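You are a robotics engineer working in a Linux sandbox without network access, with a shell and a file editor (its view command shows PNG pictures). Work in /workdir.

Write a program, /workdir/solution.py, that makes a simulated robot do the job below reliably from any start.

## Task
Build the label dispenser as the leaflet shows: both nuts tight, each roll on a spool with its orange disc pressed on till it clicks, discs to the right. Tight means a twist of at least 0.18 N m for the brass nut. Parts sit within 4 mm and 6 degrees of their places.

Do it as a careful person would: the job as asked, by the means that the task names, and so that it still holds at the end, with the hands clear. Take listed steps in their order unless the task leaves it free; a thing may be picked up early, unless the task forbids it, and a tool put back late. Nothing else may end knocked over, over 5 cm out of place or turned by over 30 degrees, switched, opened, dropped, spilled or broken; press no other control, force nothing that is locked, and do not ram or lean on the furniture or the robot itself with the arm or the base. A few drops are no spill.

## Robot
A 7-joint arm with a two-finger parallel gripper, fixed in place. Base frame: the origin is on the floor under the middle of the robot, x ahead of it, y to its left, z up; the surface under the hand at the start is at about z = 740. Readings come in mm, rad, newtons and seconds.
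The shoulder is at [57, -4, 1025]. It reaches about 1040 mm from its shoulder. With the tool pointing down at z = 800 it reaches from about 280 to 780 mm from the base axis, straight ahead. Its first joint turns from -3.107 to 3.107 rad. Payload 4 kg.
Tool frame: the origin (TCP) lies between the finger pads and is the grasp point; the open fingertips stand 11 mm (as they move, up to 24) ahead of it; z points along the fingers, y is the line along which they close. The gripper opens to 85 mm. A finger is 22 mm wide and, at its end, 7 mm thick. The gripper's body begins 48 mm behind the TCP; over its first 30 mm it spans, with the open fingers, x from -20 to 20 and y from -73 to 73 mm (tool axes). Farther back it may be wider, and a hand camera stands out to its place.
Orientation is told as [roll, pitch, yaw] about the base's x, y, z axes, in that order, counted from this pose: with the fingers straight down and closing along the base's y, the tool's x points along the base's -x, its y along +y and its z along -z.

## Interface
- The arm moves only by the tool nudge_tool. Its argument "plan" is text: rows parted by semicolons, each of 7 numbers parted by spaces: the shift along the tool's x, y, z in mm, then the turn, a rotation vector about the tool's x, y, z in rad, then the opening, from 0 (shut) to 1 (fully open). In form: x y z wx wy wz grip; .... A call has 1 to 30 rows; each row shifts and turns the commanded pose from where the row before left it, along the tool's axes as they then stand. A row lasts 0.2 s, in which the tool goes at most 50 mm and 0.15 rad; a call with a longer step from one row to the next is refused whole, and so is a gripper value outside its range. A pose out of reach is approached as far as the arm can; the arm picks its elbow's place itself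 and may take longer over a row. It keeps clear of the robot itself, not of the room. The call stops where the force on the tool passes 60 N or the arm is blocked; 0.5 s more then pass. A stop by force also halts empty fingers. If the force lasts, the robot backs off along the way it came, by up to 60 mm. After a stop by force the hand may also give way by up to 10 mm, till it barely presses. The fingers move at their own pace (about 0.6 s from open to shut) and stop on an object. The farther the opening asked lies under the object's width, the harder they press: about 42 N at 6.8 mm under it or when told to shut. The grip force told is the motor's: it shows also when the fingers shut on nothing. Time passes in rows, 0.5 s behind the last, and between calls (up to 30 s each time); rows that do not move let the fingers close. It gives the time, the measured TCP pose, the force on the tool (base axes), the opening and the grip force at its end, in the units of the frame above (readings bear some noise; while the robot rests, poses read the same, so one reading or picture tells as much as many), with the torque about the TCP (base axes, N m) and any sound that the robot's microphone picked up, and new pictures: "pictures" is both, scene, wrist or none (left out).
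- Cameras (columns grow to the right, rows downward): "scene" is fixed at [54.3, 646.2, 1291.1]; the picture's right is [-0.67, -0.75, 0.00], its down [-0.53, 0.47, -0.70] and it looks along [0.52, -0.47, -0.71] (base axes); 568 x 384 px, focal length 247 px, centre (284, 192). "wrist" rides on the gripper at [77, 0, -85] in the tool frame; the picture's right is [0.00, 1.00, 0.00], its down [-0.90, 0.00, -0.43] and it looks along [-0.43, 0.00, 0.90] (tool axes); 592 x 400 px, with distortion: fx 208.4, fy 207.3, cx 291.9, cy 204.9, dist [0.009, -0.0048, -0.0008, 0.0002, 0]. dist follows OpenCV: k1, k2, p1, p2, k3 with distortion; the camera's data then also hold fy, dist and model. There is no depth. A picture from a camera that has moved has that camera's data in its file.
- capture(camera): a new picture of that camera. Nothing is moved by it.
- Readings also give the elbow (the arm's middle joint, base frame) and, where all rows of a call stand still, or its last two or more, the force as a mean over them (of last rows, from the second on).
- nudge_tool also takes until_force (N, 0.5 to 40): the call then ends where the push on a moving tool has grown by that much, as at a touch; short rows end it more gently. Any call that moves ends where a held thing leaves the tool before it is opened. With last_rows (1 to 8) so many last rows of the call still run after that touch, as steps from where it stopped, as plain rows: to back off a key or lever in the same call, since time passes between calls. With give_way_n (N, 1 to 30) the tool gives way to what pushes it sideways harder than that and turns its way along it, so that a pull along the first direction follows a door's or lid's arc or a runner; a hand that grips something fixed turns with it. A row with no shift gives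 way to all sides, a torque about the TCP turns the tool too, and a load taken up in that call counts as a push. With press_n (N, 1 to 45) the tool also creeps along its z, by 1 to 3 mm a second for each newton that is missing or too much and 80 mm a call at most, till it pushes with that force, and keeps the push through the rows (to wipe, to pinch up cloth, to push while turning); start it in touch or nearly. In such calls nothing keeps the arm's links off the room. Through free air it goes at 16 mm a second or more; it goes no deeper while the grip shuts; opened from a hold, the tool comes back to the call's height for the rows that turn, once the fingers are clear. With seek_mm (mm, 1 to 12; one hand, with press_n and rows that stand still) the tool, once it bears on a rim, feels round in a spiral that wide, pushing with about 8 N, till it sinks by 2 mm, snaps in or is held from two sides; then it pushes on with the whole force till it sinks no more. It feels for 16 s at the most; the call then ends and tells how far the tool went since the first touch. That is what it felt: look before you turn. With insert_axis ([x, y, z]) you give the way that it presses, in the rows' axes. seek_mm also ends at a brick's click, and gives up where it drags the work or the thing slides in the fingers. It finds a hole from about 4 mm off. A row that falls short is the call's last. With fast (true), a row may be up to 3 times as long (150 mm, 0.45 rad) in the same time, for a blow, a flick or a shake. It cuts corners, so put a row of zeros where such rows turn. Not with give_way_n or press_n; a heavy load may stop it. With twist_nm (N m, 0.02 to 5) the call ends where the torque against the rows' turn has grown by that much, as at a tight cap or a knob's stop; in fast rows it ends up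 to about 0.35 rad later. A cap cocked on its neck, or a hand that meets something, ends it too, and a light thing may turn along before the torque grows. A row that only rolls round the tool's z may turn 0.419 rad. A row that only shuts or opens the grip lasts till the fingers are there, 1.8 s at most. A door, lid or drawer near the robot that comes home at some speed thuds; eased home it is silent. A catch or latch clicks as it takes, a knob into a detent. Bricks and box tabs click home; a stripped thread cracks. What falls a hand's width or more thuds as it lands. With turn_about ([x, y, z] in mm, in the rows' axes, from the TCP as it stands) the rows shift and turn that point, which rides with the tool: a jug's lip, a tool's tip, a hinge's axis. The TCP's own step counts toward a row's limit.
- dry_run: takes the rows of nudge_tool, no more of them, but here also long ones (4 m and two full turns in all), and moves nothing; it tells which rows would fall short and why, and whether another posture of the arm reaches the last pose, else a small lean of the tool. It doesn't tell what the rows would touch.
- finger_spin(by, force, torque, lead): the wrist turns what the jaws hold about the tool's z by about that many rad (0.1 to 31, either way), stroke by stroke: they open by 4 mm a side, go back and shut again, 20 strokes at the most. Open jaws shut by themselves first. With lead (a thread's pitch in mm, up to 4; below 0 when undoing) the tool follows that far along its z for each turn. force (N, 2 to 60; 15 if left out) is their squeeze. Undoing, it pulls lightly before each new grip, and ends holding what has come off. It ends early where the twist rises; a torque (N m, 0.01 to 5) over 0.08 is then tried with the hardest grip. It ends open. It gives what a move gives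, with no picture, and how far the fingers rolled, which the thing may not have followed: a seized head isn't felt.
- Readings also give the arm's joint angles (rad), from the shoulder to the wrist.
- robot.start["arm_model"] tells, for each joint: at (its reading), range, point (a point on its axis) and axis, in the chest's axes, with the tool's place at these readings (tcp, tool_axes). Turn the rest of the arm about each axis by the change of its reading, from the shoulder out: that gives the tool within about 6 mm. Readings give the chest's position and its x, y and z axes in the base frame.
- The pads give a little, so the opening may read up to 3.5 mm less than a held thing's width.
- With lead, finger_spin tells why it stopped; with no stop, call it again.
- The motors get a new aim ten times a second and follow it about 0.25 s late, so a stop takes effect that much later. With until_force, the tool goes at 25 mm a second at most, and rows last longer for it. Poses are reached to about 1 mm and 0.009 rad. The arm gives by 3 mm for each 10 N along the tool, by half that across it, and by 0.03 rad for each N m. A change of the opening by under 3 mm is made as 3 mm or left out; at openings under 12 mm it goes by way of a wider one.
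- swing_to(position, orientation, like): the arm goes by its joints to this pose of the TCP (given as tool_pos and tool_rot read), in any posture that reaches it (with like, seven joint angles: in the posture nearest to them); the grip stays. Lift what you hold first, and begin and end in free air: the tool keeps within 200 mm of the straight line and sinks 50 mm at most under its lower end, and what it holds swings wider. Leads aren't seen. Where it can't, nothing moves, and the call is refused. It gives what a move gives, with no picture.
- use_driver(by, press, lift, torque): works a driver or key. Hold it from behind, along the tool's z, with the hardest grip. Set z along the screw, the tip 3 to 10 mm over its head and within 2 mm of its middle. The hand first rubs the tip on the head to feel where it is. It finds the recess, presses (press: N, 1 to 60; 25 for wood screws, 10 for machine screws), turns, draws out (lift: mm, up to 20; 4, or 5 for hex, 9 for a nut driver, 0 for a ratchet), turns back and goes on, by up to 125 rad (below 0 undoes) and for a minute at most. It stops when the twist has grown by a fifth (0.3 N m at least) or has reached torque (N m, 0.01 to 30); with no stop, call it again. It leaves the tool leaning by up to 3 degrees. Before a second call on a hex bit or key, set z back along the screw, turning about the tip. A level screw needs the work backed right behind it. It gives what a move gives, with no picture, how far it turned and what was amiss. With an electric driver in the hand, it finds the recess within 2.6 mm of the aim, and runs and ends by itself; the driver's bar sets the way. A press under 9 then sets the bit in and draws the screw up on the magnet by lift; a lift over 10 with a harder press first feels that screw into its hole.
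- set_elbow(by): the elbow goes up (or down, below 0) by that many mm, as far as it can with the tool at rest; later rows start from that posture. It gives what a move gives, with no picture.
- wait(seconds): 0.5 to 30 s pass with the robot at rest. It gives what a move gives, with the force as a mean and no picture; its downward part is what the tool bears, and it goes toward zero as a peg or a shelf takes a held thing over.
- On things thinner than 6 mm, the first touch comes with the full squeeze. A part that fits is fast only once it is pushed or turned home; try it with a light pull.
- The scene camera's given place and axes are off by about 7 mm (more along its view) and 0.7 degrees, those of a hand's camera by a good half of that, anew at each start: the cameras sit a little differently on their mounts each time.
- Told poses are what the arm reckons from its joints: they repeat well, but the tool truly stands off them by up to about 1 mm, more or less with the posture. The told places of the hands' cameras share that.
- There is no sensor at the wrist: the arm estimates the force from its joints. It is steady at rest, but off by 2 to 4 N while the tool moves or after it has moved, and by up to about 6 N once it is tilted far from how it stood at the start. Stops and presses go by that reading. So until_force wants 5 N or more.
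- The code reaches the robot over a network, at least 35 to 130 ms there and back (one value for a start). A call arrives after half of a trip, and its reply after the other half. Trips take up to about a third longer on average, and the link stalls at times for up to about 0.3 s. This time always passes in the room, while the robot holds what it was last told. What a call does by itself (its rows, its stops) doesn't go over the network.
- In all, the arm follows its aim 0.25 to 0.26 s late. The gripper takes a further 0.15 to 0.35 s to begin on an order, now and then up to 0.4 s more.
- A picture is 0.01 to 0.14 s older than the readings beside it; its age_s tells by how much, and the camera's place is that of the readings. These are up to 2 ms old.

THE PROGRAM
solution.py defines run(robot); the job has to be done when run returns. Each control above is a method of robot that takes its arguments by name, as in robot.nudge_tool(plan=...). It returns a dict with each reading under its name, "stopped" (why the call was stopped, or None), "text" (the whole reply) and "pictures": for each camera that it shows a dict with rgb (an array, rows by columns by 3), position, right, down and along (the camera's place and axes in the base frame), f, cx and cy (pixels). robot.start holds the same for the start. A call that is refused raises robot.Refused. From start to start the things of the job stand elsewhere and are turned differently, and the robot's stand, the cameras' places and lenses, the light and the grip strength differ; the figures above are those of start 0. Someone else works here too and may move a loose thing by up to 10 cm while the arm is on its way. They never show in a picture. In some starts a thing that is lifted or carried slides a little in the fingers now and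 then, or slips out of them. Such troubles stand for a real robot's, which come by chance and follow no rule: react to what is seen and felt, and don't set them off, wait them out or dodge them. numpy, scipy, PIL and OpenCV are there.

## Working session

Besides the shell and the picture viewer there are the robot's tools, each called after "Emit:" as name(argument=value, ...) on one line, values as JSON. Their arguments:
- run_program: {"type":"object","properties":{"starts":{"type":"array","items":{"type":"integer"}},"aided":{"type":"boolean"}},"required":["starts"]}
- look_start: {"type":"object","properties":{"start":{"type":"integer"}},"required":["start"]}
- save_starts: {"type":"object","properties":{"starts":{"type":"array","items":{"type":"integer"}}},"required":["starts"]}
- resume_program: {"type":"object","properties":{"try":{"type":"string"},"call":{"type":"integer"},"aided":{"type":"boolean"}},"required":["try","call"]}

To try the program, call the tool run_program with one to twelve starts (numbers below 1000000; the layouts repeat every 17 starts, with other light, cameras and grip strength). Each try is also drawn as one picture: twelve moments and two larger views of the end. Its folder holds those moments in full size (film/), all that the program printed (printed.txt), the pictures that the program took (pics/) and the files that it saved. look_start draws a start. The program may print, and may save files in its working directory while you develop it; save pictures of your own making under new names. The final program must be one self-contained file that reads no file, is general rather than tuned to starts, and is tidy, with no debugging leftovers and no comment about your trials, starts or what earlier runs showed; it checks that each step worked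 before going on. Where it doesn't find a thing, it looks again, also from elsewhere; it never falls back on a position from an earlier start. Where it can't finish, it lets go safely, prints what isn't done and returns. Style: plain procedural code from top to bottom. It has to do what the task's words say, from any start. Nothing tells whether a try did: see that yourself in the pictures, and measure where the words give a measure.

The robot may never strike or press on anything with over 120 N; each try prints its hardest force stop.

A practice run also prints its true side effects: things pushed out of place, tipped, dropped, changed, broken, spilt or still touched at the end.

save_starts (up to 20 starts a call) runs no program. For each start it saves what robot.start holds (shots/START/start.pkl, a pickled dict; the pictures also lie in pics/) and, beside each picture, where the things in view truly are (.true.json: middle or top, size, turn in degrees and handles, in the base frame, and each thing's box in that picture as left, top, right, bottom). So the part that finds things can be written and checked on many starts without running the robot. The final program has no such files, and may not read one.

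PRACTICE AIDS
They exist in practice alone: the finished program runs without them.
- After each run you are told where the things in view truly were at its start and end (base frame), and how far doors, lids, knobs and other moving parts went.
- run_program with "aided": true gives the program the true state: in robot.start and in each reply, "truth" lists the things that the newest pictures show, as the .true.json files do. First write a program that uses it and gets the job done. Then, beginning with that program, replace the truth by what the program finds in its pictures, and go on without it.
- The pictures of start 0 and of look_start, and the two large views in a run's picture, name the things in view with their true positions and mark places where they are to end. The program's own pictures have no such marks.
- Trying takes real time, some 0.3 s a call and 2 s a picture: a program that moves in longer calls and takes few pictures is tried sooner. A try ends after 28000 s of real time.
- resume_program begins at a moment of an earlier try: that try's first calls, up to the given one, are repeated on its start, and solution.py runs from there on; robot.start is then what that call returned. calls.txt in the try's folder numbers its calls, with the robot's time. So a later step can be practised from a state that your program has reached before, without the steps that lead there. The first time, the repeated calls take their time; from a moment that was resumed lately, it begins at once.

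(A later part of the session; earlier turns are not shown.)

```bash
cd /workdir && ls && ls src && wc -l src/* && cat mk.sh && cat dev_tail.py && cat src/a_head.py src/b_shapes.py
```

```text
__pycache__
dev.py
dev_tail.py
e1.py
geo.py
lib0.py
lib1.py
mk.sh
mont.py
pics
runs
sh.py
shots
solution.py
src
start0
t1.py
t10.py
t11.py
t2.py
t3.py
t4.py
t5.py
t6.py
t7.py
t8.py
t9.py
tmp
up.py
vis.py
x1.py
x2.py
x3.py
a_head.py
b_shapes.py
c_vision.py
d_search.py
e_motion.py
f_find.py
g_grips.py
h_skills.py
y_start.py
   61 src/a_head.py
  142 src/b_shapes.py
  164 src/c_vision.py
  109 src/d_search.py
  160 src/e_motion.py
  136 src/f_find.py
  119 src/g_grips.py
  137 src/h_skills.py
   28 src/y_start.py
 1056 total
#!/bin/bash
# mk.sh [main-file]: development build
cd /workdir; cat src/[a-y]_*.py ${1:-src/z_run.py} dev_tail.py > solution.py; python -m py_compile solution.py && wc -l solution.py


# ---------------------------------------------------------------- development only
import pickle as _pickle, time as _time
np.set_printoptions(suppress=True, precision=2, linewidth=200)
_shots = []
def log(*a):
    with open('log.txt', 'a') as f: print(*a, file=f)
def xyz(T): return np.r_[T[:3, 3], np.degrees(heading(T[:3, 0]))]
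class _Spy:
    def __init__(self, robot): self.r = robot; self.start = robot.start; self.Refused = robot.Refused; self.n = 0; self.k = -1
    def __getattr__(self, name):
        def call(**kw):
            import traceback
            where = '>'.join(f.name for f in traceback.extract_stack()[:-1] if f.name in globals() and f.name not in ('run', '_run', 'nudge', 'call'))
            self.n += 1
            try: r = getattr(self.r, name)(**kw)
            except Exception as e:
                log('#%d' % self.n, where, name, 'REFUSED', e); raise
            extra = [l for l in r['text'].split('\n') if l.split(':')[0] not in r and 'pics/' not in l and l.strip()]
            if name == 'capture':
                _shots.append(dict(name=where, n=self.n, pic=r['pictures'][kw['camera']], width=S.get('width') if kw['camera'] == 'wrist' else None, truth=r.get('truth'), state=_state()))
                with open('shots.pkl', 'ab') as f: _pickle.dump(_shots.pop(), f)
                self.k += 1
                log('#%d' % self.n, where, 'PIC', self.k)
            else:
                opts = {k: v for k, v in kw.items() if k != 'plan'}
                rows = kw['plan'].count(';') + 1 if 'plan' in kw else name
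                log('#%d' % self.n, where, rows, opts or '', 't%.0f' % r.get('clock', 0), r.get('tool_pos'), 'F', r.get('force'), 'M', r.get('wrist_torque'), 'w', r.get('gripper_width'), r.get('grasp_force'), 'q', np.round(r.get('joint angles', 0), 1), r['stopped'] or '', ' | '.join(extra))
            return r
        return call
def _state():
    import copy
    return copy.deepcopy({k: v for k, v in S.items() if k not in ('robot', 'reply', 'views')})
_run = run
def run(robot):
    t = _time.time()
    _run(_Spy(robot))
    log('real', round(_time.time() - t), 'cpu', round(_time.process_time()))
def keep(name):
    _pickle.dump(_state(), open(name + '.pkl', 'wb')); log('KEPT', name, 'after call', S['robot'].n)
def restore(robot, path):
    S.update(_pickle.load(open(path, 'rb'))); S['robot'] = robot
    note(robot.start if 'tool_pos' in robot.start else robot.wait(seconds=0.5))
def tr(name):
    t = S['reply'].get('truth') or []
    log('TRUTH', [(x['centre'], x['yaw'], x['tilt']) for x in t if name in x['name']])
def pic(name=''):
    r = S['robot'].capture(camera='wrist')
    log('TRUTH', [{k: v for k, v in x.items() if k not in ('size', 'foot_top_z', 'name')} for x in r.get('truth', []) if name in x['name']])
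"""Builds the label dispenser: plates, locking bar, nuts, rods, then three loaded spools.

Lengths are in mm, angles in rad, poses are 4 x 4 matrices in the robot's base frame.
Parts are found by laying their known outlines over the hand camera's pictures.
"""
import cv2
import numpy as np
from scipy.spatial.transform import Rotation

X, Y, Z = np.eye(3)
TABLE = 740.0
S = {}          # what is known during a run: the robot, its readings, the parts' poses


# ---------------------------------------------------------------- poses

def pose(place=(0, 0, 0), turn=(0, 0, 0)):
    T = np.eye(4)
    T[:3, :3] = cv2.Rodrigues(np.array(turn, float))[0]
    T[:3, 3] = place
    return T


def inv(T):
    return np.linalg.inv(T)


def apply(T, points):
    return np.asarray(points, float) @ T[:3, :3].T + T[:3, 3]


def turn_of(T):
    return Rotation.from_matrix(T[:3, :3]).as_rotvec()


def shifted(T, by):
    return pose(by) @ T


def norm(v):
    return float(np.linalg.norm(v))


def level(angle):
    return np.array([np.cos(angle), np.sin(angle), 0.0])


def heading(v):
    return float(np.arctan2(v[1], v[0]))


def wrap(angle):
    return (angle + np.pi) % (2 * np.pi) - np.pi


def between(a, b):
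    """The shortest turn that takes direction a to direction b."""
    axis = np.cross(a, b)
    return axis / max(norm(axis), 1e-9) * np.arctan2(norm(axis), a @ b)


# ---------------------------------------------------------------- the parts' shapes

def spaced(low, high, gap):
    n = max(1, round(abs(high - low) / gap))
    return low + (high - low) * (np.arange(n) + 0.5) / n


def line(a, b, gap=6.0):
    """Points along an edge, each with the edge's direction."""
    a, b = np.array(a, float), np.array(b, float)
    along = (b - a) / norm(b - a)
    return np.array([(*(a + k * along), *along) for k in spaced(0, norm(b - a), gap)])


def ring(radius, z, x=0.0, y=0.0):
    a = np.linspace(0, 2 * np.pi, int(np.clip(radius * 2, 12, 44)), endpoint=False)
    c, s = np.cos(a), np.sin(a)
    return np.c_[x + radius * c, y + radius * s, z + 0 * a, -s, c, 0 * a]


def raster(profile):
    mask = np.zeros((1000, 1400), np.uint8)
    cv2.fillPoly(mask, [np.int32(np.round((np.array(profile) + (175, 125)) * 4))], 1)
    return cv2.erode(mask, np.ones((3, 3), np.uint8)) > 0


def sides(profile, gap):
    """Points round a profile, each with the outward direction."""
    return [(p[0], p[1], p[4], -p[3]) for a, b in zip(profile, profile[1:] + profile[:1])
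            for p in line((*a, 0), (*b, 0), gap)]


def prism(profile, half, marks=(), gap=6.0):
    """A (y, z) profile drawn out along x from -half to half."""
    edges = list(marks)
    for a, b in zip(profile, profile[1:] + profile[:1]):
        edges += [line((x, *a), (x, *b), gap) for x in (-half, half)]
        edges.append(line((-half, *a), (half, *a), min(gap, half * 0.7)))
    mask = raster(profile)
    skin = [(x, y, z, 0, ny, nz) for y, z, ny, nz in sides(profile, gap) for x in spaced(-half, half, gap)]
    rows, columns = np.nonzero(cv2.erode(np.uint8(mask), np.ones((15, 15), np.uint8))[::32, ::32])
    skin += [(side * half, 8 * c - 175, 8 * r - 125, side, 0, 0) for r, c in zip(rows, columns) for side in (-1, 1)]
    return dict(half=half, mask=mask, edges=np.vstack(edges), walls=[], skin=np.array(skin))


def block(length, width, height, marks=(), gap=8.0):
    y = width / 2
    return prism([(-y, 0), (y, 0), (y, height), (-y, height)], length / 2, marks, gap)


def turned(profile):
    """An (r, z) profile turned about z."""
    walls = [(a[0], a[1], b[1]) for a, b in zip(profile, profile[1:]) if a[0] == b[0] > 0]
    skin = [(*(r * level(a) + z * Z), *(nr * level(a) + nz * Z)) for r, z, nr, nz in sides(profile, 5.0) if r
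            for a in spaced(0, 2 * np.pi, min(6 / r, 0.7))]
    return dict(half=None, mask=raster([(r or -2, z) for r, z in profile]), walls=walls, skin=np.array(skin),
                edges=np.vstack([ring(r, z) for r, z in profile if r]))


def notch(middle, half, floor, top):
    return [(middle + half + 2.5, top), (middle + half, top - 2.5), (middle + half, floor),
            (middle - half, floor), (middle - half, top - 2.5), (middle - half - 2.5, top)]


def slot_rim(u):
    rim = [(u + x * 8.9, y * 76.9, 18) for x, y in ((-1, -1), (1, -1), (1, 1), (-1, 1))]
    return np.vstack([line(a, b, 8) for a, b in zip(rim, rim[1:] + rim[:1])])


# The base's frame: x to the right, y to the back (the studs' side), z up from the table.
SLOTS = (-103.5, -34.5, 34.5, 103.5)
STUD_X, STUD_Y = 137.0, 64.0
PIN_NOTCH, RUBBER_NOTCH, STEEL_NOTCH = 5.0, -35.5, -61.5
HOLES = (-90.0, 0.0, 90.0)
BAR_SEAT, NUT_SEAT, STUD_TOP = 22.0, 34.0, 45.0
SLOT_FLOOR, HOLE_FLOOR, ROLL_SEAT, DISC_SEAT = 8.0, 7.0, 11.5, 40.2
SHAPES = {
    "base": block(310, 170, 18),
    "slots": dict(block(8, 8, 8), edges=np.vstack([slot_rim(x) for x in SLOTS])),
    "stud": turned([(0, 18), (4, 18), (4, 44), (0, 45)]),
    "plate": prism([(-75, 0), (75, 0), (75, 14), (41, 14), (41, 37), (21, 58), *notch(PIN_NOTCH, 4.8, 42, 58),
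                    (-9, 58), (-21.4, 45.5), (-21.4, 35.8), *notch(RUBBER_NOTCH, 5.6, 21.7, 35.8),
                    *notch(STEEL_NOTCH, 5.6, 21.7, 35.8), (-75, 35.8)], 7.0),
    "bar": block(304, 20, 12, [ring(4.8, 12, x) for x in (-STUD_X, STUD_X)]),
    "nut": turned([(3.8, 0), (9, 0), (9, 4), (14, 4), (14, 15), (3.8, 15)]),
    "rod": turned([(0, -119), (7.8, -119), (7.8, -114), (5, -114), (5, 114), (7.8, 114), (7.8, 119), (0, 119)]),
    "rest": block(12, 70, 17, gap=5),
    "holder": block(242, 60, 15),
    "spool": turned([(0, 0), (4, 0), (4, 8), (29, 8), (29, 11.5), (12.2, 11.5), (12.2, 40.2), (4, 40.2), (4, 65), (0, 66)]),
    "roll": turned([(12.8, 0), (25.8, 0), (25.8, 40), (12.8, 40)]),
    "disc": turned([(4.1, 0), (12, 0), (12, 12), (29, 12), (29, 16), (4.1, 16)]),
}


def inside(name, points):
    """Which of the points, given in the shape's own frame, lie in its material."""
    shape = SHAPES[name]
    if shape["half"] is None:
        across, within = np.hypot(points[..., 0], points[..., 1]), True
    else:
        across, within = points[..., 1], abs(points[..., 0]) < shape["half"] - 0.25
    column = np.clip((across + 175) * 4 + 0.5, 0, 1399).astype(int)
    row = np.clip((points[..., 2] + 125) * 4 + 0.5, 0, 999).astype(int)
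    return shape["mask"][row, column] & within


def features(pieces, which):
    """The "edges" or the "skin" of the pieces, each a (shape, pose), as points with directions."""
    return np.vstack([np.c_[apply(T, SHAPES[name][which][:, :3]), SHAPES[name][which][:, 3:] @ T[:3, :3].T]
                      for name, T in pieces])


def hidden(points, eye, pieces):
    toward = (eye - points) / np.linalg.norm(eye - points, axis=1, keepdims=True)
    rays = points[:, None] + toward[:, None] * (0.8 + np.arange(30.0) ** 1.4)[:, None]
    return np.any([inside(name, apply(inv(T), rays)).any(1) for name, T in pieces], 0)


def outline(pieces, eye, others=()):
    """The edge points of the pieces that can be seen from eye past the others."""
    found = [features(pieces, "edges")]
    for name, T in pieces:
        local = apply(inv(T), eye)
        for radius, low, high in SHAPES[name]["walls"]:
            if norm(local[:2]) > 1.2 * radius:
                for side in (-1, 1):
                    rim = radius * level(heading(local) + side * np.arccos(radius / norm(local[:2])))
                    found.append(line(apply(T, rim + low * Z), apply(T, rim + high * Z), 3 + abs(high - low) / 60))
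    found = np.vstack(found)
    toward = (eye - found[:, :3]) / np.linalg.norm(eye - found[:, :3], axis=1, keepdims=True)
    found = found[abs((toward * found[:, 3:]).sum(1)) < 0.93]
    return found[~hidden(found[:, :3], eye, [*pieces, *others])]


def top_points(pieces):
    """Points spread over the faces of the pieces that are seen from above."""
    skin = features(pieces, "skin")
    tops = skin[skin[:, 5] > 0.75, :3]
    tops = tops[np.random.default_rng(0).permutation(len(tops))[:80]]
    return tops[~hidden(tops, tops[0] + 5000 * Z, pieces)]
```

```bash
cd /workdir && cat src/c_vision.py src/d_search.py
```

```text
# ---------------------------------------------------------------- pictures

EYE = pose((76.6, 0, -84.3), -0.4451 * Y) @ pose(turn=np.pi / 2 * Z)     # the hand camera in the tool frame
GAMMA = 2.2


def fingertip(width):
    """How far the fingertips stand ahead of the TCP at an opening."""
    return 24 - 13 * (max(width - 5, 0) / 80) ** 2.3


def hand_boxes(width):
    """The hand as boxes (low corner, high corner) in the tool frame: fingers first."""
    half, tip = width / 2, fingertip(width)
    boxes = []
    for side in (-1, 1):
        for x, y0, y1, z0, z1 in ((11, half, half + 7.5, tip - 9, tip), (11, half, half + 14, tip - 38, tip - 9),
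                                  (19, half + 2, half + 27, tip - 55, tip - 34),
                                  (19, half, 52 + half / 2, -95, tip - 55)):
            boxes.append(((-x, min(side * y0, side * y1), z0), (x, max(side * y0, side * y1), z1)))
    return boxes + [((-20, -40, -80), (20, 40, -48)), ((-56, -40, -135), (40, 40, -80)),
                    ((40, -22, -135), (100, 22, -82)), ((-45, -48, -200), (84, 48, -135)),
                    ((-48, -48, -350), (48, 48, -200))]


def corners(low, high):
    return np.array([(x, y, z) for x in (low[0], high[0]) for y in (low[1], high[1]) for z in (low[2], high[2])])


def make_view(picture, width=None):
    """A picture made ready for fitting; width is the opening, for the hand's camera."""
    view = dict(picture, told=np.eye(4), on_hand=width is not None)
    u, _, vt = np.linalg.svd(np.stack([picture["right"], picture["down"], picture["along"]], 1))
    view["told"][:3, :3] = u @ vt
    view["told"][:3, 3] = picture["position"]
    view["light"] = cv2.GaussianBlur((picture["rgb"].astype(np.float32) + 10) ** GAMMA, (0, 0), 0.6)
    view["log"] = np.log(view["light"]) / GAMMA
    free = np.zeros(picture["rgb"].shape[:2], np.float32)
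    free[3:-3, 3:-3] = 1
    if view["on_hand"]:
        view["tool"] = view["told"] @ inv(EYE)
        for box in hand_boxes(width)[:9]:
            hull = cv2.convexHull(np.int32(project(view, apply(view["tool"], corners(*box)))))
            cv2.fillConvexPoly(free, hull, 0)
        free = cv2.erode(free, np.ones((5, 5), np.uint8))
    view["free"] = free
    return view


def camera(view):
    return view["told"] @ S["mount"] if view["on_hand"] else view["told"]


def project(view, points, lens=None):
    p = apply(inv(camera(view) if lens is None else lens), points)
    depth = np.maximum(p[..., 2], 0.4 * np.hypot(p[..., 0], p[..., 1]) + 1e-6)
    x, y = p[..., 0] / depth, p[..., 1] / depth
    k1, k2, p1, p2, _ = view.get("dist", np.zeros(5))
    r2 = x * x + y * y
    grow = 1 + k1 * r2 + k2 * r2 * r2
    column = view["f"] * (x * grow + 2 * p1 * x * y + p2 * (r2 + 2 * x * x)) + view["cx"] - 0.5
    row = view.get("fy", view["f"]) * (y * grow + p1 * (r2 + 2 * y * y) + 2 * p2 * x * y) + view["cy"] - 0.5
    return np.stack([column, row], -1)


def sample(image, pixels):
    flat = pixels.astype(np.float32).reshape(len(pixels), -1, 2)
    values = cv2.remap(image, flat[..., 0], flat[..., 1], cv2.INTER_LINEAR, borderMode=cv2.BORDER_REPLICATE)
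    return values.reshape(pixels.shape[:-1] + image.shape[2:])


# ---------------------------------------------------------------- fitting a shape to pictures

def placed(model, T):
    return [(name, T @ local) for name, local in model]


def scan(view, model, T, reach, others):
    """The model's visible edge points, and the picture's edge strength across each, in half pixels."""
    edges = outline(placed(model, T), camera(view)[:3, 3], others)
    if len(edges):
        edges = edges[sample(view["free"], project(view, edges[:, :3])) > 0.9]
    if len(edges) < 4:
        return None
    at = project(view, edges[:, :3])
    along = project(view, edges[:, :3] + 0.2 * edges[:, 3:]) - at
    along /= np.linalg.norm(along, axis=1, keepdims=True) + 1e-9
    normal = along[:, ::-1] * (1, -1)
    steps = np.arange(-2 * reach - 2, 2 * reach + 3) / 2
    across = at[:, None] + steps[:, None] * normal[:, None]
    strip = sample(view["light"], across[:, :, None] + np.array([-1.5, 0, 1.5])[:, None] * along[:, None, None])
    askew, strip = ((strip[:, 2:-2, 2] - strip[:, 2:-2, 0]) ** 2).mean(2) / 9, strip.mean(2)
    slope = np.sqrt(((strip[:, 2:] - strip[:, :-2]) ** 2).mean(2))
    before, slope, after = slope[:, :-2], slope[:, 1:-1], slope[:, 2:]
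    contrast = slope / (GAMMA * strip[:, 2:-2].mean(2)) * sample(view["free"], across[:, 2:-2])
    peak = (slope >= before) & (slope > after) & (contrast > 0.4 * cv2.dilate(contrast, np.ones((1, 11), np.uint8)))
    strength = peak * np.clip(contrast - 0.016, 0, None) / (contrast + 0.02) / (1 + (5 * askew / (slope ** 2 + 1e-6)) ** 2)
    offset = steps[2:-2] + 0.25 * (after - before) / np.maximum(2 * slope - before - after, 1e-6)
    return dict(view=view, points=apply(inv(T), edges[:, :3]), at=at, normal=normal, strength=strength, offset=offset)


def nudged(T, frame, by):
    return frame @ pose(by[:3], by[3:]) @ inv(frame) @ T


def misfit(scans, T, mount=None):
    """How far, in pixels, the scanned points lie from where they were scanned when the model is at T."""
    return np.concatenate([((project(s["view"], apply(T, s["points"]), None if mount is None else s["view"]["told"] @ mount)
                             - s["at"]) * s["normal"]).sum(1) for s in scans])


def nearest_edges(scans, near):
    strength, offset = (np.vstack([s[key] for s in scans]) for key in ("strength", "offset"))
    best = (strength * np.exp(-0.5 * (offset / near) ** 2)).argmax(1)
    rows = np.arange(len(best))
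    return offset[rows, best], strength[rows, best]


def solve(residual, count, weight, scale):
    """Robust least squares; the unknowns are in units of their expected spread."""
    r = residual(np.zeros(count))
    J = np.stack([(residual(0.01 * e) - r) / 0.01 for e in np.eye(count)], 1)
    x = np.zeros(count)
    for soft in (4, 2, 1, 1, 1, 1):
        w = weight / (1 + ((r + J @ x) / (scale * soft)) ** 2) ** 2
        x = -np.linalg.solve(J.T @ (J * w[:, None]) + np.eye(count), J.T @ (w * r))
    return x


def fit(views, model, T, spread, frame=None, others=(), reach=10):
    """Moves the model from T onto the pictures' edges. spread says how far it may shift along and turn
    about the axes of frame. Gives the pose and the share of its outline that was seen there."""
    frame = pose(T[:3, 3]) if frame is None else frame
    spread = np.array(spread, float)
    ways = np.diag(spread)[spread > 0]
    dice = np.random.default_rng(0)
    for stage, span in enumerate((reach, 3, 2, 2)):
        scans = [s for s in (scan(view, model, T, span, others) for view in views) if s]
        if not scans:
            return T, 0.0
        if stage == 3 or not len(ways):
            offset, strength = nearest_edges(scans, 0.8)
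            return T, float(((abs(offset) < 0.9) & (strength > 0.15)).sum() / (len(offset) + 4))
        if stage == 0:
            J = np.stack([misfit(scans, nudged(T, frame, 0.01 * way)) / 0.01 for way in ways])
            strength = np.vstack([s["strength"] for s in scans]).astype(np.float32)
            keep = dice.permutation(len(strength))[:400]
            tries = dice.uniform(-1, 1, (3000, len(ways)))
            for blur in (1.5, 1.2, 0.9, 0.7, 0.6):
                bell = np.exp(-0.5 * (np.arange(-8, 9) / 2 / blur) ** 2).astype(np.float32)
                worth = np.max([b * np.roll(np.pad(strength[keep], ((0, 0), (9, 9))), k - 8, 1)
                                for k, b in enumerate(bell)], 0)
                index = np.clip(np.round(2 * tries @ J[:, keep]).astype(int) + 2 * span + 9, 0, worth.shape[1] - 1)
                score = worth[np.arange(len(keep)), index].mean(1) - 0.015 * (tries ** 2).mean(1)
                best = tries[np.argsort(-score)[:40]]
                jitter = 0.5 * blur * np.linalg.cholesky(inv(J @ J.T / J.shape[1] + 9 * np.eye(len(ways))))
                tries = np.vstack([best, np.repeat(best, 30, 0) + dice.normal(size=(1200, len(ways))) @ jitter.T])
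            T = nudged(T, frame, best[0] @ ways)
        else:
            offset, strength = nearest_edges(scans, span / 2.5)
            step = solve(lambda x: misfit(scans, nudged(T, frame, x @ ways)) - offset, len(ways), strength, 0.7)
            T = nudged(T, frame, step @ ways)


# ---------------------------------------------------------------- searching a picture for a part

def single(name):
    return [(name, np.eye(4))]


BASE = [("base", np.eye(4)), ("slots", np.eye(4))] + [("stud", pose((x, STUD_Y, 0))) for x in (-STUD_X, STUD_X)]
ROD = [("rod", pose(turn=np.pi / 2 * Y))]
RACK = [("rest", pose((x, 0, 0))) for x in (-75, 75)]
UNIT = [("spool", np.eye(4)), ("roll", pose(ROLL_SEAT * Z)), ("disc", pose(DISC_SEAT * Z))]

# Colours as ranges of (red less green, red and green less blue, brightness less the picture's median), in logs.
GREY = ((-0.15, 0.12), (-0.17, 0.2), (-0.3, 1.6))
BLACK = ((-0.17, 0.12), (-0.2, 0.17), (-3.0, -0.2))
WOOD = ((0.1, 0.38), (0.17, 0.62), (-1.0, 0.6))
ORANGE = ((0.38, 0.9), (0.42, 1.5), (-0.8, 0.7))

# Per kind: its model, its colour, and the angle after which it looks the same again (0: round).
KINDS = {
    "base": (BASE, ((-0.3, -0.02), (-0.45, -0.08), (-1.2, 0.4)), 2 * np.pi),
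    "plate": (single("plate"), GREY, 2 * np.pi),
    "bar": (single("bar"), GREY, np.pi),
    "nut": (single("nut"), ((0.0, 0.35), (0.45, 1.6), (-1.1, 1.1)), 0),
    "rubber rod": (ROD, BLACK, np.pi),
    "steel rod": (ROD, GREY, np.pi),
    "rack": (RACK, WOOD, np.pi),
    "holder": (single("holder"), WOOD, np.pi),
    "spool": (single("spool"), BLACK, 0),
    "red roll": (single("roll"), ((0.52, 1.2), (0.25, 0.72), (-0.8, 0.6)), 0),
    "yellow roll": (single("roll"), ((0.0, 0.35), (0.65, 1.7), (-0.7, 0.7)), 0),
    "blue roll": (single("roll"), ((-0.8, -0.12), (-1.1, -0.33), (-0.6, 0.7)), 0),
    "disc": (single("disc"), ORANGE, 0),
    "unit": (UNIT, ORANGE, 0),
}


def likeness(view, colour):
    """Per pixel, how well the picture has the colour, from 0 to 1."""
    if colour not in view:
        red, green, blue = np.moveaxis(cv2.GaussianBlur(view["log"], (0, 0), 0.8), 2, 0)
        bright = (red + green + blue) / 3
        parts = (red - green, (red + green) / 2 - blue, bright - np.median(bright[view["free"] > 0]))
        view[colour] = view["free"].copy()
        for value, (low, high) in zip(parts, colour):
            view[colour] *= np.clip(1 + np.minimum(value - low, high - value) / 0.12, 0, 1)
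    return view[colour]


def colour_share(views, kind, T, others=()):
    """How much of the part's top has its colour."""
    model, colour, _ = KINDS[kind]
    tops, good, seen = top_points(placed(model, T)), 0, 1
    for view in views:
        pixels = project(view, tops)
        shown = ~hidden(tops, camera(view)[:3, 3], [*placed(model, T), *others])
        good += sample(likeness(view, colour), pixels) @ shown
        seen += sample(view["free"], pixels) @ shown
    return float(good / seen)


def search(view, kind, lying, middle, half, count, yaws=None):
    """The likeliest poses of a kind of part within half of middle. lying is its pose at the origin;
    it is tried at every place and yaw."""
    model, colour, period = KINDS[kind]
    cell = 2.0 if view["on_hand"] else 4.0
    if yaws is None:
        yaws = np.arange(0, period if abs(lying[2, 2]) > 0.99 else 2 * np.pi, 0.025 * cell) if period or lying[2, 2] < 0.99 else [0.0]
    edges = outline(placed(model, lying), (0, 0, 1300.0))
    edges = edges[np.random.default_rng(0).permutation(len(edges))[:110]]
    tops = top_points(placed(model, lying))[:20]
    margin = int(np.hypot(edges[:, 0], edges[:, 1]).max() / cell) + 2
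    size = 2 * int(half / cell) + 1
    axis = (np.arange(size + 2 * margin) - margin - size // 2) * cell
    x, y = np.meshgrid(middle[0] + axis, middle[1] + axis)
    layers = {}
    for height in {round(z / 5) * 5 for z in np.r_[edges[:, 2], tops[:, 2]]}:
        pixels = project(view, np.stack([x, y, height + 0 * x], -1))
        image = sample(view["log"], pixels)
        dx, dy = (cv2.Sobel(image, -1, *order, scale=1 / 8) for order in ((1, 0), (0, 1)))
        a, b = (dx * dx - dy * dy).mean(2), (2 * dx * dy).mean(2)
        power = np.hypot(a, b) + 1e-9
        gain = sample(view["free"], pixels) / (power + 0.03 * np.sqrt(power) + 0.0003)
        layers[height] = (cv2.GaussianBlur(a * gain, (0, 0), 0.8), cv2.GaussianBlur(b * gain, (0, 0), 0.8),
                          sample(likeness(view, colour), pixels))

    def window(point, which):
        column, row = np.round(point[:2] / cell).astype(int) + margin
        return layers[round(point[2] / 5) * 5][which][row:row + size, column:column + size]

    best, best_yaw = np.zeros((size, size), np.float32), np.zeros((size, size))
    for yaw in yaws:
        spin = pose(turn=yaw * Z)
        score = np.zeros((size, size), np.float32)
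        for point, twice in zip(apply(spin, edges[:, :3]), 2 * (np.arctan2(edges[:, 4], edges[:, 3]) + yaw)):
            cv2.scaleAdd(window(point, 0), -np.cos(twice), score, score)
            cv2.scaleAdd(window(point, 1), -np.sin(twice), score, score)
        score *= 0.15 + sum(window(point, 2) for point in apply(spin, tops)) / len(tops)
        best_yaw[score > best] = yaw
        best = np.maximum(best, score)
    found = []
    while len(found) < count and best.max() > 0:
        row, column = np.unravel_index(best.argmax(), best.shape)
        found.append(pose((x[0, column + margin], y[row + margin, 0], 0), best_yaw[row, column] * Z) @ lying)
        covered = (apply(found[-1] @ inv(lying), edges[:, :3])[:, :2] - middle[:2]) / cell + size // 2
        cv2.fillConvexPoly(best, cv2.convexHull(np.int32(covered)), 0)
        cv2.circle(best, (int(column), int(row)), int(12 / cell), 0, -1)
    return found
```

```bash
cd /workdir && cat src/e_motion.py src/f_find.py
```

```text
# ---------------------------------------------------------------- moving the arm

OPEN = 85.0
OVERHEAD = TABLE + 95           # above all the job's parts
WRIST = 310.0                   # from the wrist's middle joint to the TCP
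NEAREST, FARTHEST = 262.0, 710.0  # the wrist's useful distances from the shoulder


class Trouble(Exception):
    """A step did not work."""


def note(reply):
    S["reply"], S["width"] = reply, reply["gripper_width"]
    S["tool"] = pose(reply["tool_pos"], Rotation.from_euler("xyz", reply["tool_rot"]).as_rotvec()) @ pose(turn=np.pi * Y)
    S["aim"] = S["tool"]
    return reply


def hand(place, azimuth, lean=(0, 0, 0)):
    """The tool pointing down with its camera toward azimuth, then turned by lean."""
    return pose(place, lean) @ pose(turn=azimuth * Z) @ pose(turn=np.pi * X)


def lean_and_azimuth(T):
    lean = between(-Z, T[:3, 2])
    return lean, heading(apply(pose(turn=-lean), T[:3, 0]))


def arm_to(T):
    """From the shoulder to the wrist, with the tool at T."""
    return T[:3, 3] - WRIST * T[:3, 2] - S["shoulder"]


def outward(place):
    return heading(place - S["shoulder"])


def turned_about(T, pivot, turn):
    return pose(pivot, turn) @ pose(-np.array(pivot)) @ T


def within_reach(T, pivot):
    """T, leant about pivot as little as it takes for the arm to get there."""
    for _ in range(120):
        arm = arm_to(T)
        if norm(arm) <= FARTHEST:
            break
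        T = turned_about(T, pivot, 0.01 * np.cross(level(heading(arm)), Z))
    return T


def glide(start, goal, stride=45.0, roll=None):
    """Poses for a straight move that begins and ends softly."""
    (lean0, azimuth0), (lean1, azimuth1) = lean_and_azimuth(start), lean_and_azimuth(goal)
    roll = wrap(azimuth1 - azimuth0) if roll is None else roll
    length = max(norm(goal[:3, 3] - start[:3, 3]) / stride, np.hypot(norm(lean1 - lean0), roll) / 0.13)
    steps = np.ones(int(np.ceil(length)) + 1 if length > 0.3 else 1)
    steps[[0, -1]] = 0.5
    return [hand(start[:3, 3] + k * (goal[:3, 3] - start[:3, 3]), azimuth0 + k * roll, lean0 + k * (lean1 - lean0))
            for k in np.cumsum(steps) / steps.sum()]


def nudge(poses, opening=None, **options):
    """Takes the tool through the poses. Tells whether it got through without a stop."""
    S["opening"] = S["opening"] if opening is None else float(np.clip(opening, 0, OPEN))
    for first in range(0, len(poses), 30):
        some = poses[first:first + 30]
        steps = [inv(a) @ b for a, b in zip([S["aim"], *some], some)]
        rows = [" ".join(f"{v:.4f}" for v in (*step[:3, 3], *turn_of(step), S["opening"] / OPEN)) for step in steps]
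        reply = note(S["robot"].nudge_tool(plan="; ".join(rows), **options))
        if reply["stopped"] or "stopped in row" in reply["text"]:
            return False
        miss = inv(some[-1]) @ S["tool"]
        if norm(miss[:3, 3]) < 1.2:          # the arm scatters about its aim: follow only the mean
            S["aim"] = some[-1] @ pose(0.3 * miss[:3, 3], 0.5 * turn_of(miss))
    return True


def off(T):
    """How far the tool is from T, with a turn counted at 100 mm from the TCP."""
    return max(norm(T[:3, 3] - S["aim"][:3, 3]), 100 * norm(turn_of(inv(T) @ S["aim"])))


def move(T, opening=None, within=15.0):
    """A straight move through free air, corrected until the tool is that near to T."""
    for _ in range(4):
        if not nudge(glide(S["aim"], T), opening):
            raise Trouble("the arm was stopped on its way")
        if off(T) < within:
            return
    if off(T) > within + 2:
        raise Trouble("the arm does not reach its aim")


def set_fingers(opening):
    nudge([S["aim"]], opening)


def overhead(T):
    """T, raised until the hand and what it holds pass over everything."""
    points = [corners(*box) for box in hand_boxes(S["opening"])]
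    if S["held"]:
        points.append(features(placed(KINDS[S["held"]["kind"]][0], S["in hand"]), "edges")[:, :3])
    return shifted(T, max(OVERHEAD - apply(T, np.vstack(points))[:, 2].min(), 0) * Z)


def lift_elbow():
    arm, upper = arm_to(S["tool"]), np.array(S["reply"]["elbow"]) - S["shoulder"]
    if abs(upper @ level(heading(arm) + np.pi / 2)) > 70:
        note(S["robot"].set_elbow(by=200))


def travel(goal, opening=None):
    """Up, across and down to goal, rolling the way that the last joint allows."""
    start = S["aim"]
    begin, end = overhead(start), overhead(goal)
    roll = wrap(lean_and_azimuth(goal)[1] - lean_and_azimuth(start)[1])
    now = lean_and_azimuth(start)[1] - heading(arm_to(start))
    joint = S["reply"]["joint angles"][6]
    then = joint + wrap(now - joint) + roll - wrap(heading(arm_to(goal)) - heading(arm_to(start)))
    if abs(then) > np.pi:
        roll -= 2 * np.pi * np.sign(then)
    poses = glide(start, begin, 25.0) + [overhead(T) for T in glide(begin, end, 40.0, roll)]
    for i, T in enumerate(poses):
        arm = arm_to(T)
        flat = norm(arm[:2])
        allowed = np.clip(flat, np.sqrt(max(NEAREST ** 2 - arm[2] ** 2, 0)), np.sqrt((FARTHEST + 8) ** 2 - arm[2] ** 2))
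        poses[i] = shifted(T, (allowed - flat) * level(heading(arm)))
    if not nudge(poses, opening):
        raise Trouble("the arm was stopped on its way")
    lift_elbow()
    if off(end) > 15:
        move(end)
    if off(goal) > 5:
        move(goal)


def lower(T, beyond=0.0, step=2.5, force=6):
    """Sinks slowly to T and a little beyond, stopping at a touch. Gives the height left above T."""
    nudge(glide(S["aim"], shifted(T, -beyond * Z), step), until_force=force)
    return S["tool"][2, 3] - T[2, 3]


def rise(by, opening=None):
    move(shifted(S["aim"], by * Z), opening, within=25)


def look():
    return make_view(S["robot"].capture(camera="wrist")["pictures"]["wrist"], S["width"])


def look_over(place, height, azimuth=None):
    """A picture from over a place on the table."""
    place = np.array([place[0], place[1], TABLE])
    T = within_reach(hand(place + height * Z, outward(place) if azimuth is None else azimuth), place)
    travel(T, None if S["held"] else OPEN)
    return look()


# ---------------------------------------------------------------- the base and the camera's mount

def base_in(view, middle, half):
    """The base's pose in a picture, its back away from the robot, or None."""
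    for T in search(view, "base", pose(TABLE * Z), middle, half, 3):
        if T[:3, 1] @ (T[:3, 3] - S["shoulder"]) < 0:
            T = T @ pose(turn=np.pi * Z)
        T, quality = fit([view], BASE, T, (8, 8, 6, 0.015, 0.015, 0.04))
        if quality > 0.4 and colour_share([view], "base", T) > 0.4:
            return T
    return None


def calibrate(views, T):
    """Finds how the camera sits on the hand from views of the base. Gives the base's pose."""
    spread = np.array([5, 5, 5, 0.02, 0.02, 0.02, 10, 10, 0.05])

    def changed(x):
        by = x * spread
        return nudged(T, pose(T[:3, 3]), (by[6], by[7], 0, 0, 0, by[8])), S["mount"] @ pose(by[:3], by[3:6])

    whole = [view for view in views if sees(view, T[:3, 3], 130)]
    each = [fit([view], BASE, T, (12, 12, 8, 0.02, 0.02, 0.03), reach=18) for view in whole]
    scans = [scan(view, BASE, own, 2, ()) for view, (own, quality) in zip(whole, each) if quality > 0.35]
    if len(scans) < 2:
        raise Trouble("the base is not seen well enough")
    for near in (4.0, 3.0, 2.5, 1.5, 1.0, 1.0):
        offset, strength = nearest_edges(scans, near)
        T, S["mount"] = changed(solve(lambda x: misfit(scans, *changed(x)) - offset, 9, strength, near / 2))
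        scans = [s for s in (scan(view, BASE, T, 5, ()) for view in views) if s]
    return T


# ---------------------------------------------------------------- finding the loose parts

def sees(view, place, within=260):
    """Whether a place lies in the open, and that near to the spot the camera looks at."""
    return norm((place - aim_of(view))[:2]) < within and sample(view["free"], project(view, [place]))[0] > 0.9


def aim_of(view):
    eye, along = view["told"][:3, 3], view["told"][:3, 2] - 0.15 * view["told"][:3, 1]
    return eye + along * (TABLE - eye[2]) / min(along[2], -0.3)


def pieces_of(part):
    return placed(KINDS[part["kind"]][0], part["T"])


def around(place, but=None, within=260):
    """The pieces of the known parts near a place."""
    return [piece for part in S["parts"] if part is not but and part is not S["held"]
            for piece in pieces_of(part) if norm(piece[1][:3, 3] - place) < within]


def judge(views, kind, T, others, play=4.0, reach=5):
    """Fits a part that rests on something. Gives its pose and a score for its outline and colour."""
    model, _, period = KINDS[kind]
    if kind == "spool":
        T, quality = fit(views, model, T, (play, play, 5, 0.33, 0.33, 0), pose(apply(T, 12 * Z)), others, 14)
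        T, quality = fit(views, model, T, (2, 2, 2, 0.06, 0.06, 0), pose(apply(T, 12 * Z)), others, 4)
    else:
        spin = 0.01 * play if period or T[2, 2] < 0.9 else 0
        T, quality = fit(views, model, T, (play, play, 0, 0, 0, spin), others=others, reach=reach)
    return T, quality * colour_share(views, kind, T, others)


def clashes(kind, T, others):
    """Whether a part at T would lie in one of the other pieces."""
    skin = features(placed(KINDS[kind][0], T), "skin")
    deep = skin[:, :3] - 2.5 * skin[:, 3:]
    return any(inside(name, apply(inv(at), deep)).mean() > 0.03 for name, at in others)


def restings(kind):
    """The poses in which a loose part is laid out."""
    return [pose((TABLE + {"rubber rod": 17, "steel rod": 17, "spool": 4}.get(kind, 0)) * Z)]


def candidates(views, kind, count, but=None, middle=None, half=230):
    """(score, pose) for the free places where the views show something like the part, best first."""
    found, tried = [], []
    for view in views:
        for lying in restings(kind):
            for T in search(view, kind, lying, aim_of(view) if middle is None else middle, half, count + 2):
                near = [v for v in views if v is view or sees(v, T[:3, 3])]
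                others = around(T[:3, 3], but)
                if any(abs(inv(old) @ T - np.eye(4)).max() < 2 and old[:3, 0] @ T[:3, 0] > 0.99 for old in tried):
                    continue
                tried.append(T)
                if colour_share(near, kind, T, others) > 0.4 and not clashes(kind, T, others):
                    found.append(judge(near, kind, T, others)[::-1])
    return sorted(found, key=lambda entry: -entry[0])


def register(views, kind, count):
    """Adds parts of a kind that the views show to the known parts, up to count in all."""
    for score, T in candidates(views, kind, count):
        if len(parts(kind)) < count and score > SURE and not clashes(kind, T, around(T[:3, 3])):
            S["parts"].append(dict(kind=kind, T=T, done=False, score=score))


def parts(kind, done=None):
    return [part for part in S["parts"] if part["kind"] == kind and done in (None, part["done"])]


def find_steel_rod(views):
    """The bright rod is faint, so it is first sought on the rack, beside the rubber rod."""
    for rubber in parts("rubber rod"):
        tries = []
        for side in (-1, 1):
            T = rubber["T"] @ pose(44 * side * Y)
            rack = rubber["T"] @ pose((0, 22 * side, -17))
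            near = [view for view in views if sees(view, T[:3, 3])]
            tries.append((colour_share(near, "rack", rack, pieces_of(rubber) + placed(ROD, T)), T, rack, near))
        share, T, rack, near = max(tries, key=lambda entry: entry[0])
        if share > 0.5:
            S["parts"].append(dict(kind="rack", T=rack, done=True))
            T, score = judge(near, "steel rod", T, around(T[:3, 3]), 3.0)
            if score > 0.2:
                S["parts"].append(dict(kind="steel rod", T=T, done=False, score=score))


SURE = 0.4
WANTED = {"red roll": 1, "yellow roll": 1, "blue roll": 1, "disc": 3, "nut": 2, "spool": 3, "holder": 1,
          "plate": 4, "bar": 1, "rubber rod": 1, "steel rod": 1}


def take_stock(views):
    for kind, count in WANTED.items():
        if kind == "steel rod" and not parts("rack"):
            find_steel_rod(views)
        if len(parts(kind)) < count:
            register(views, kind, count)
```

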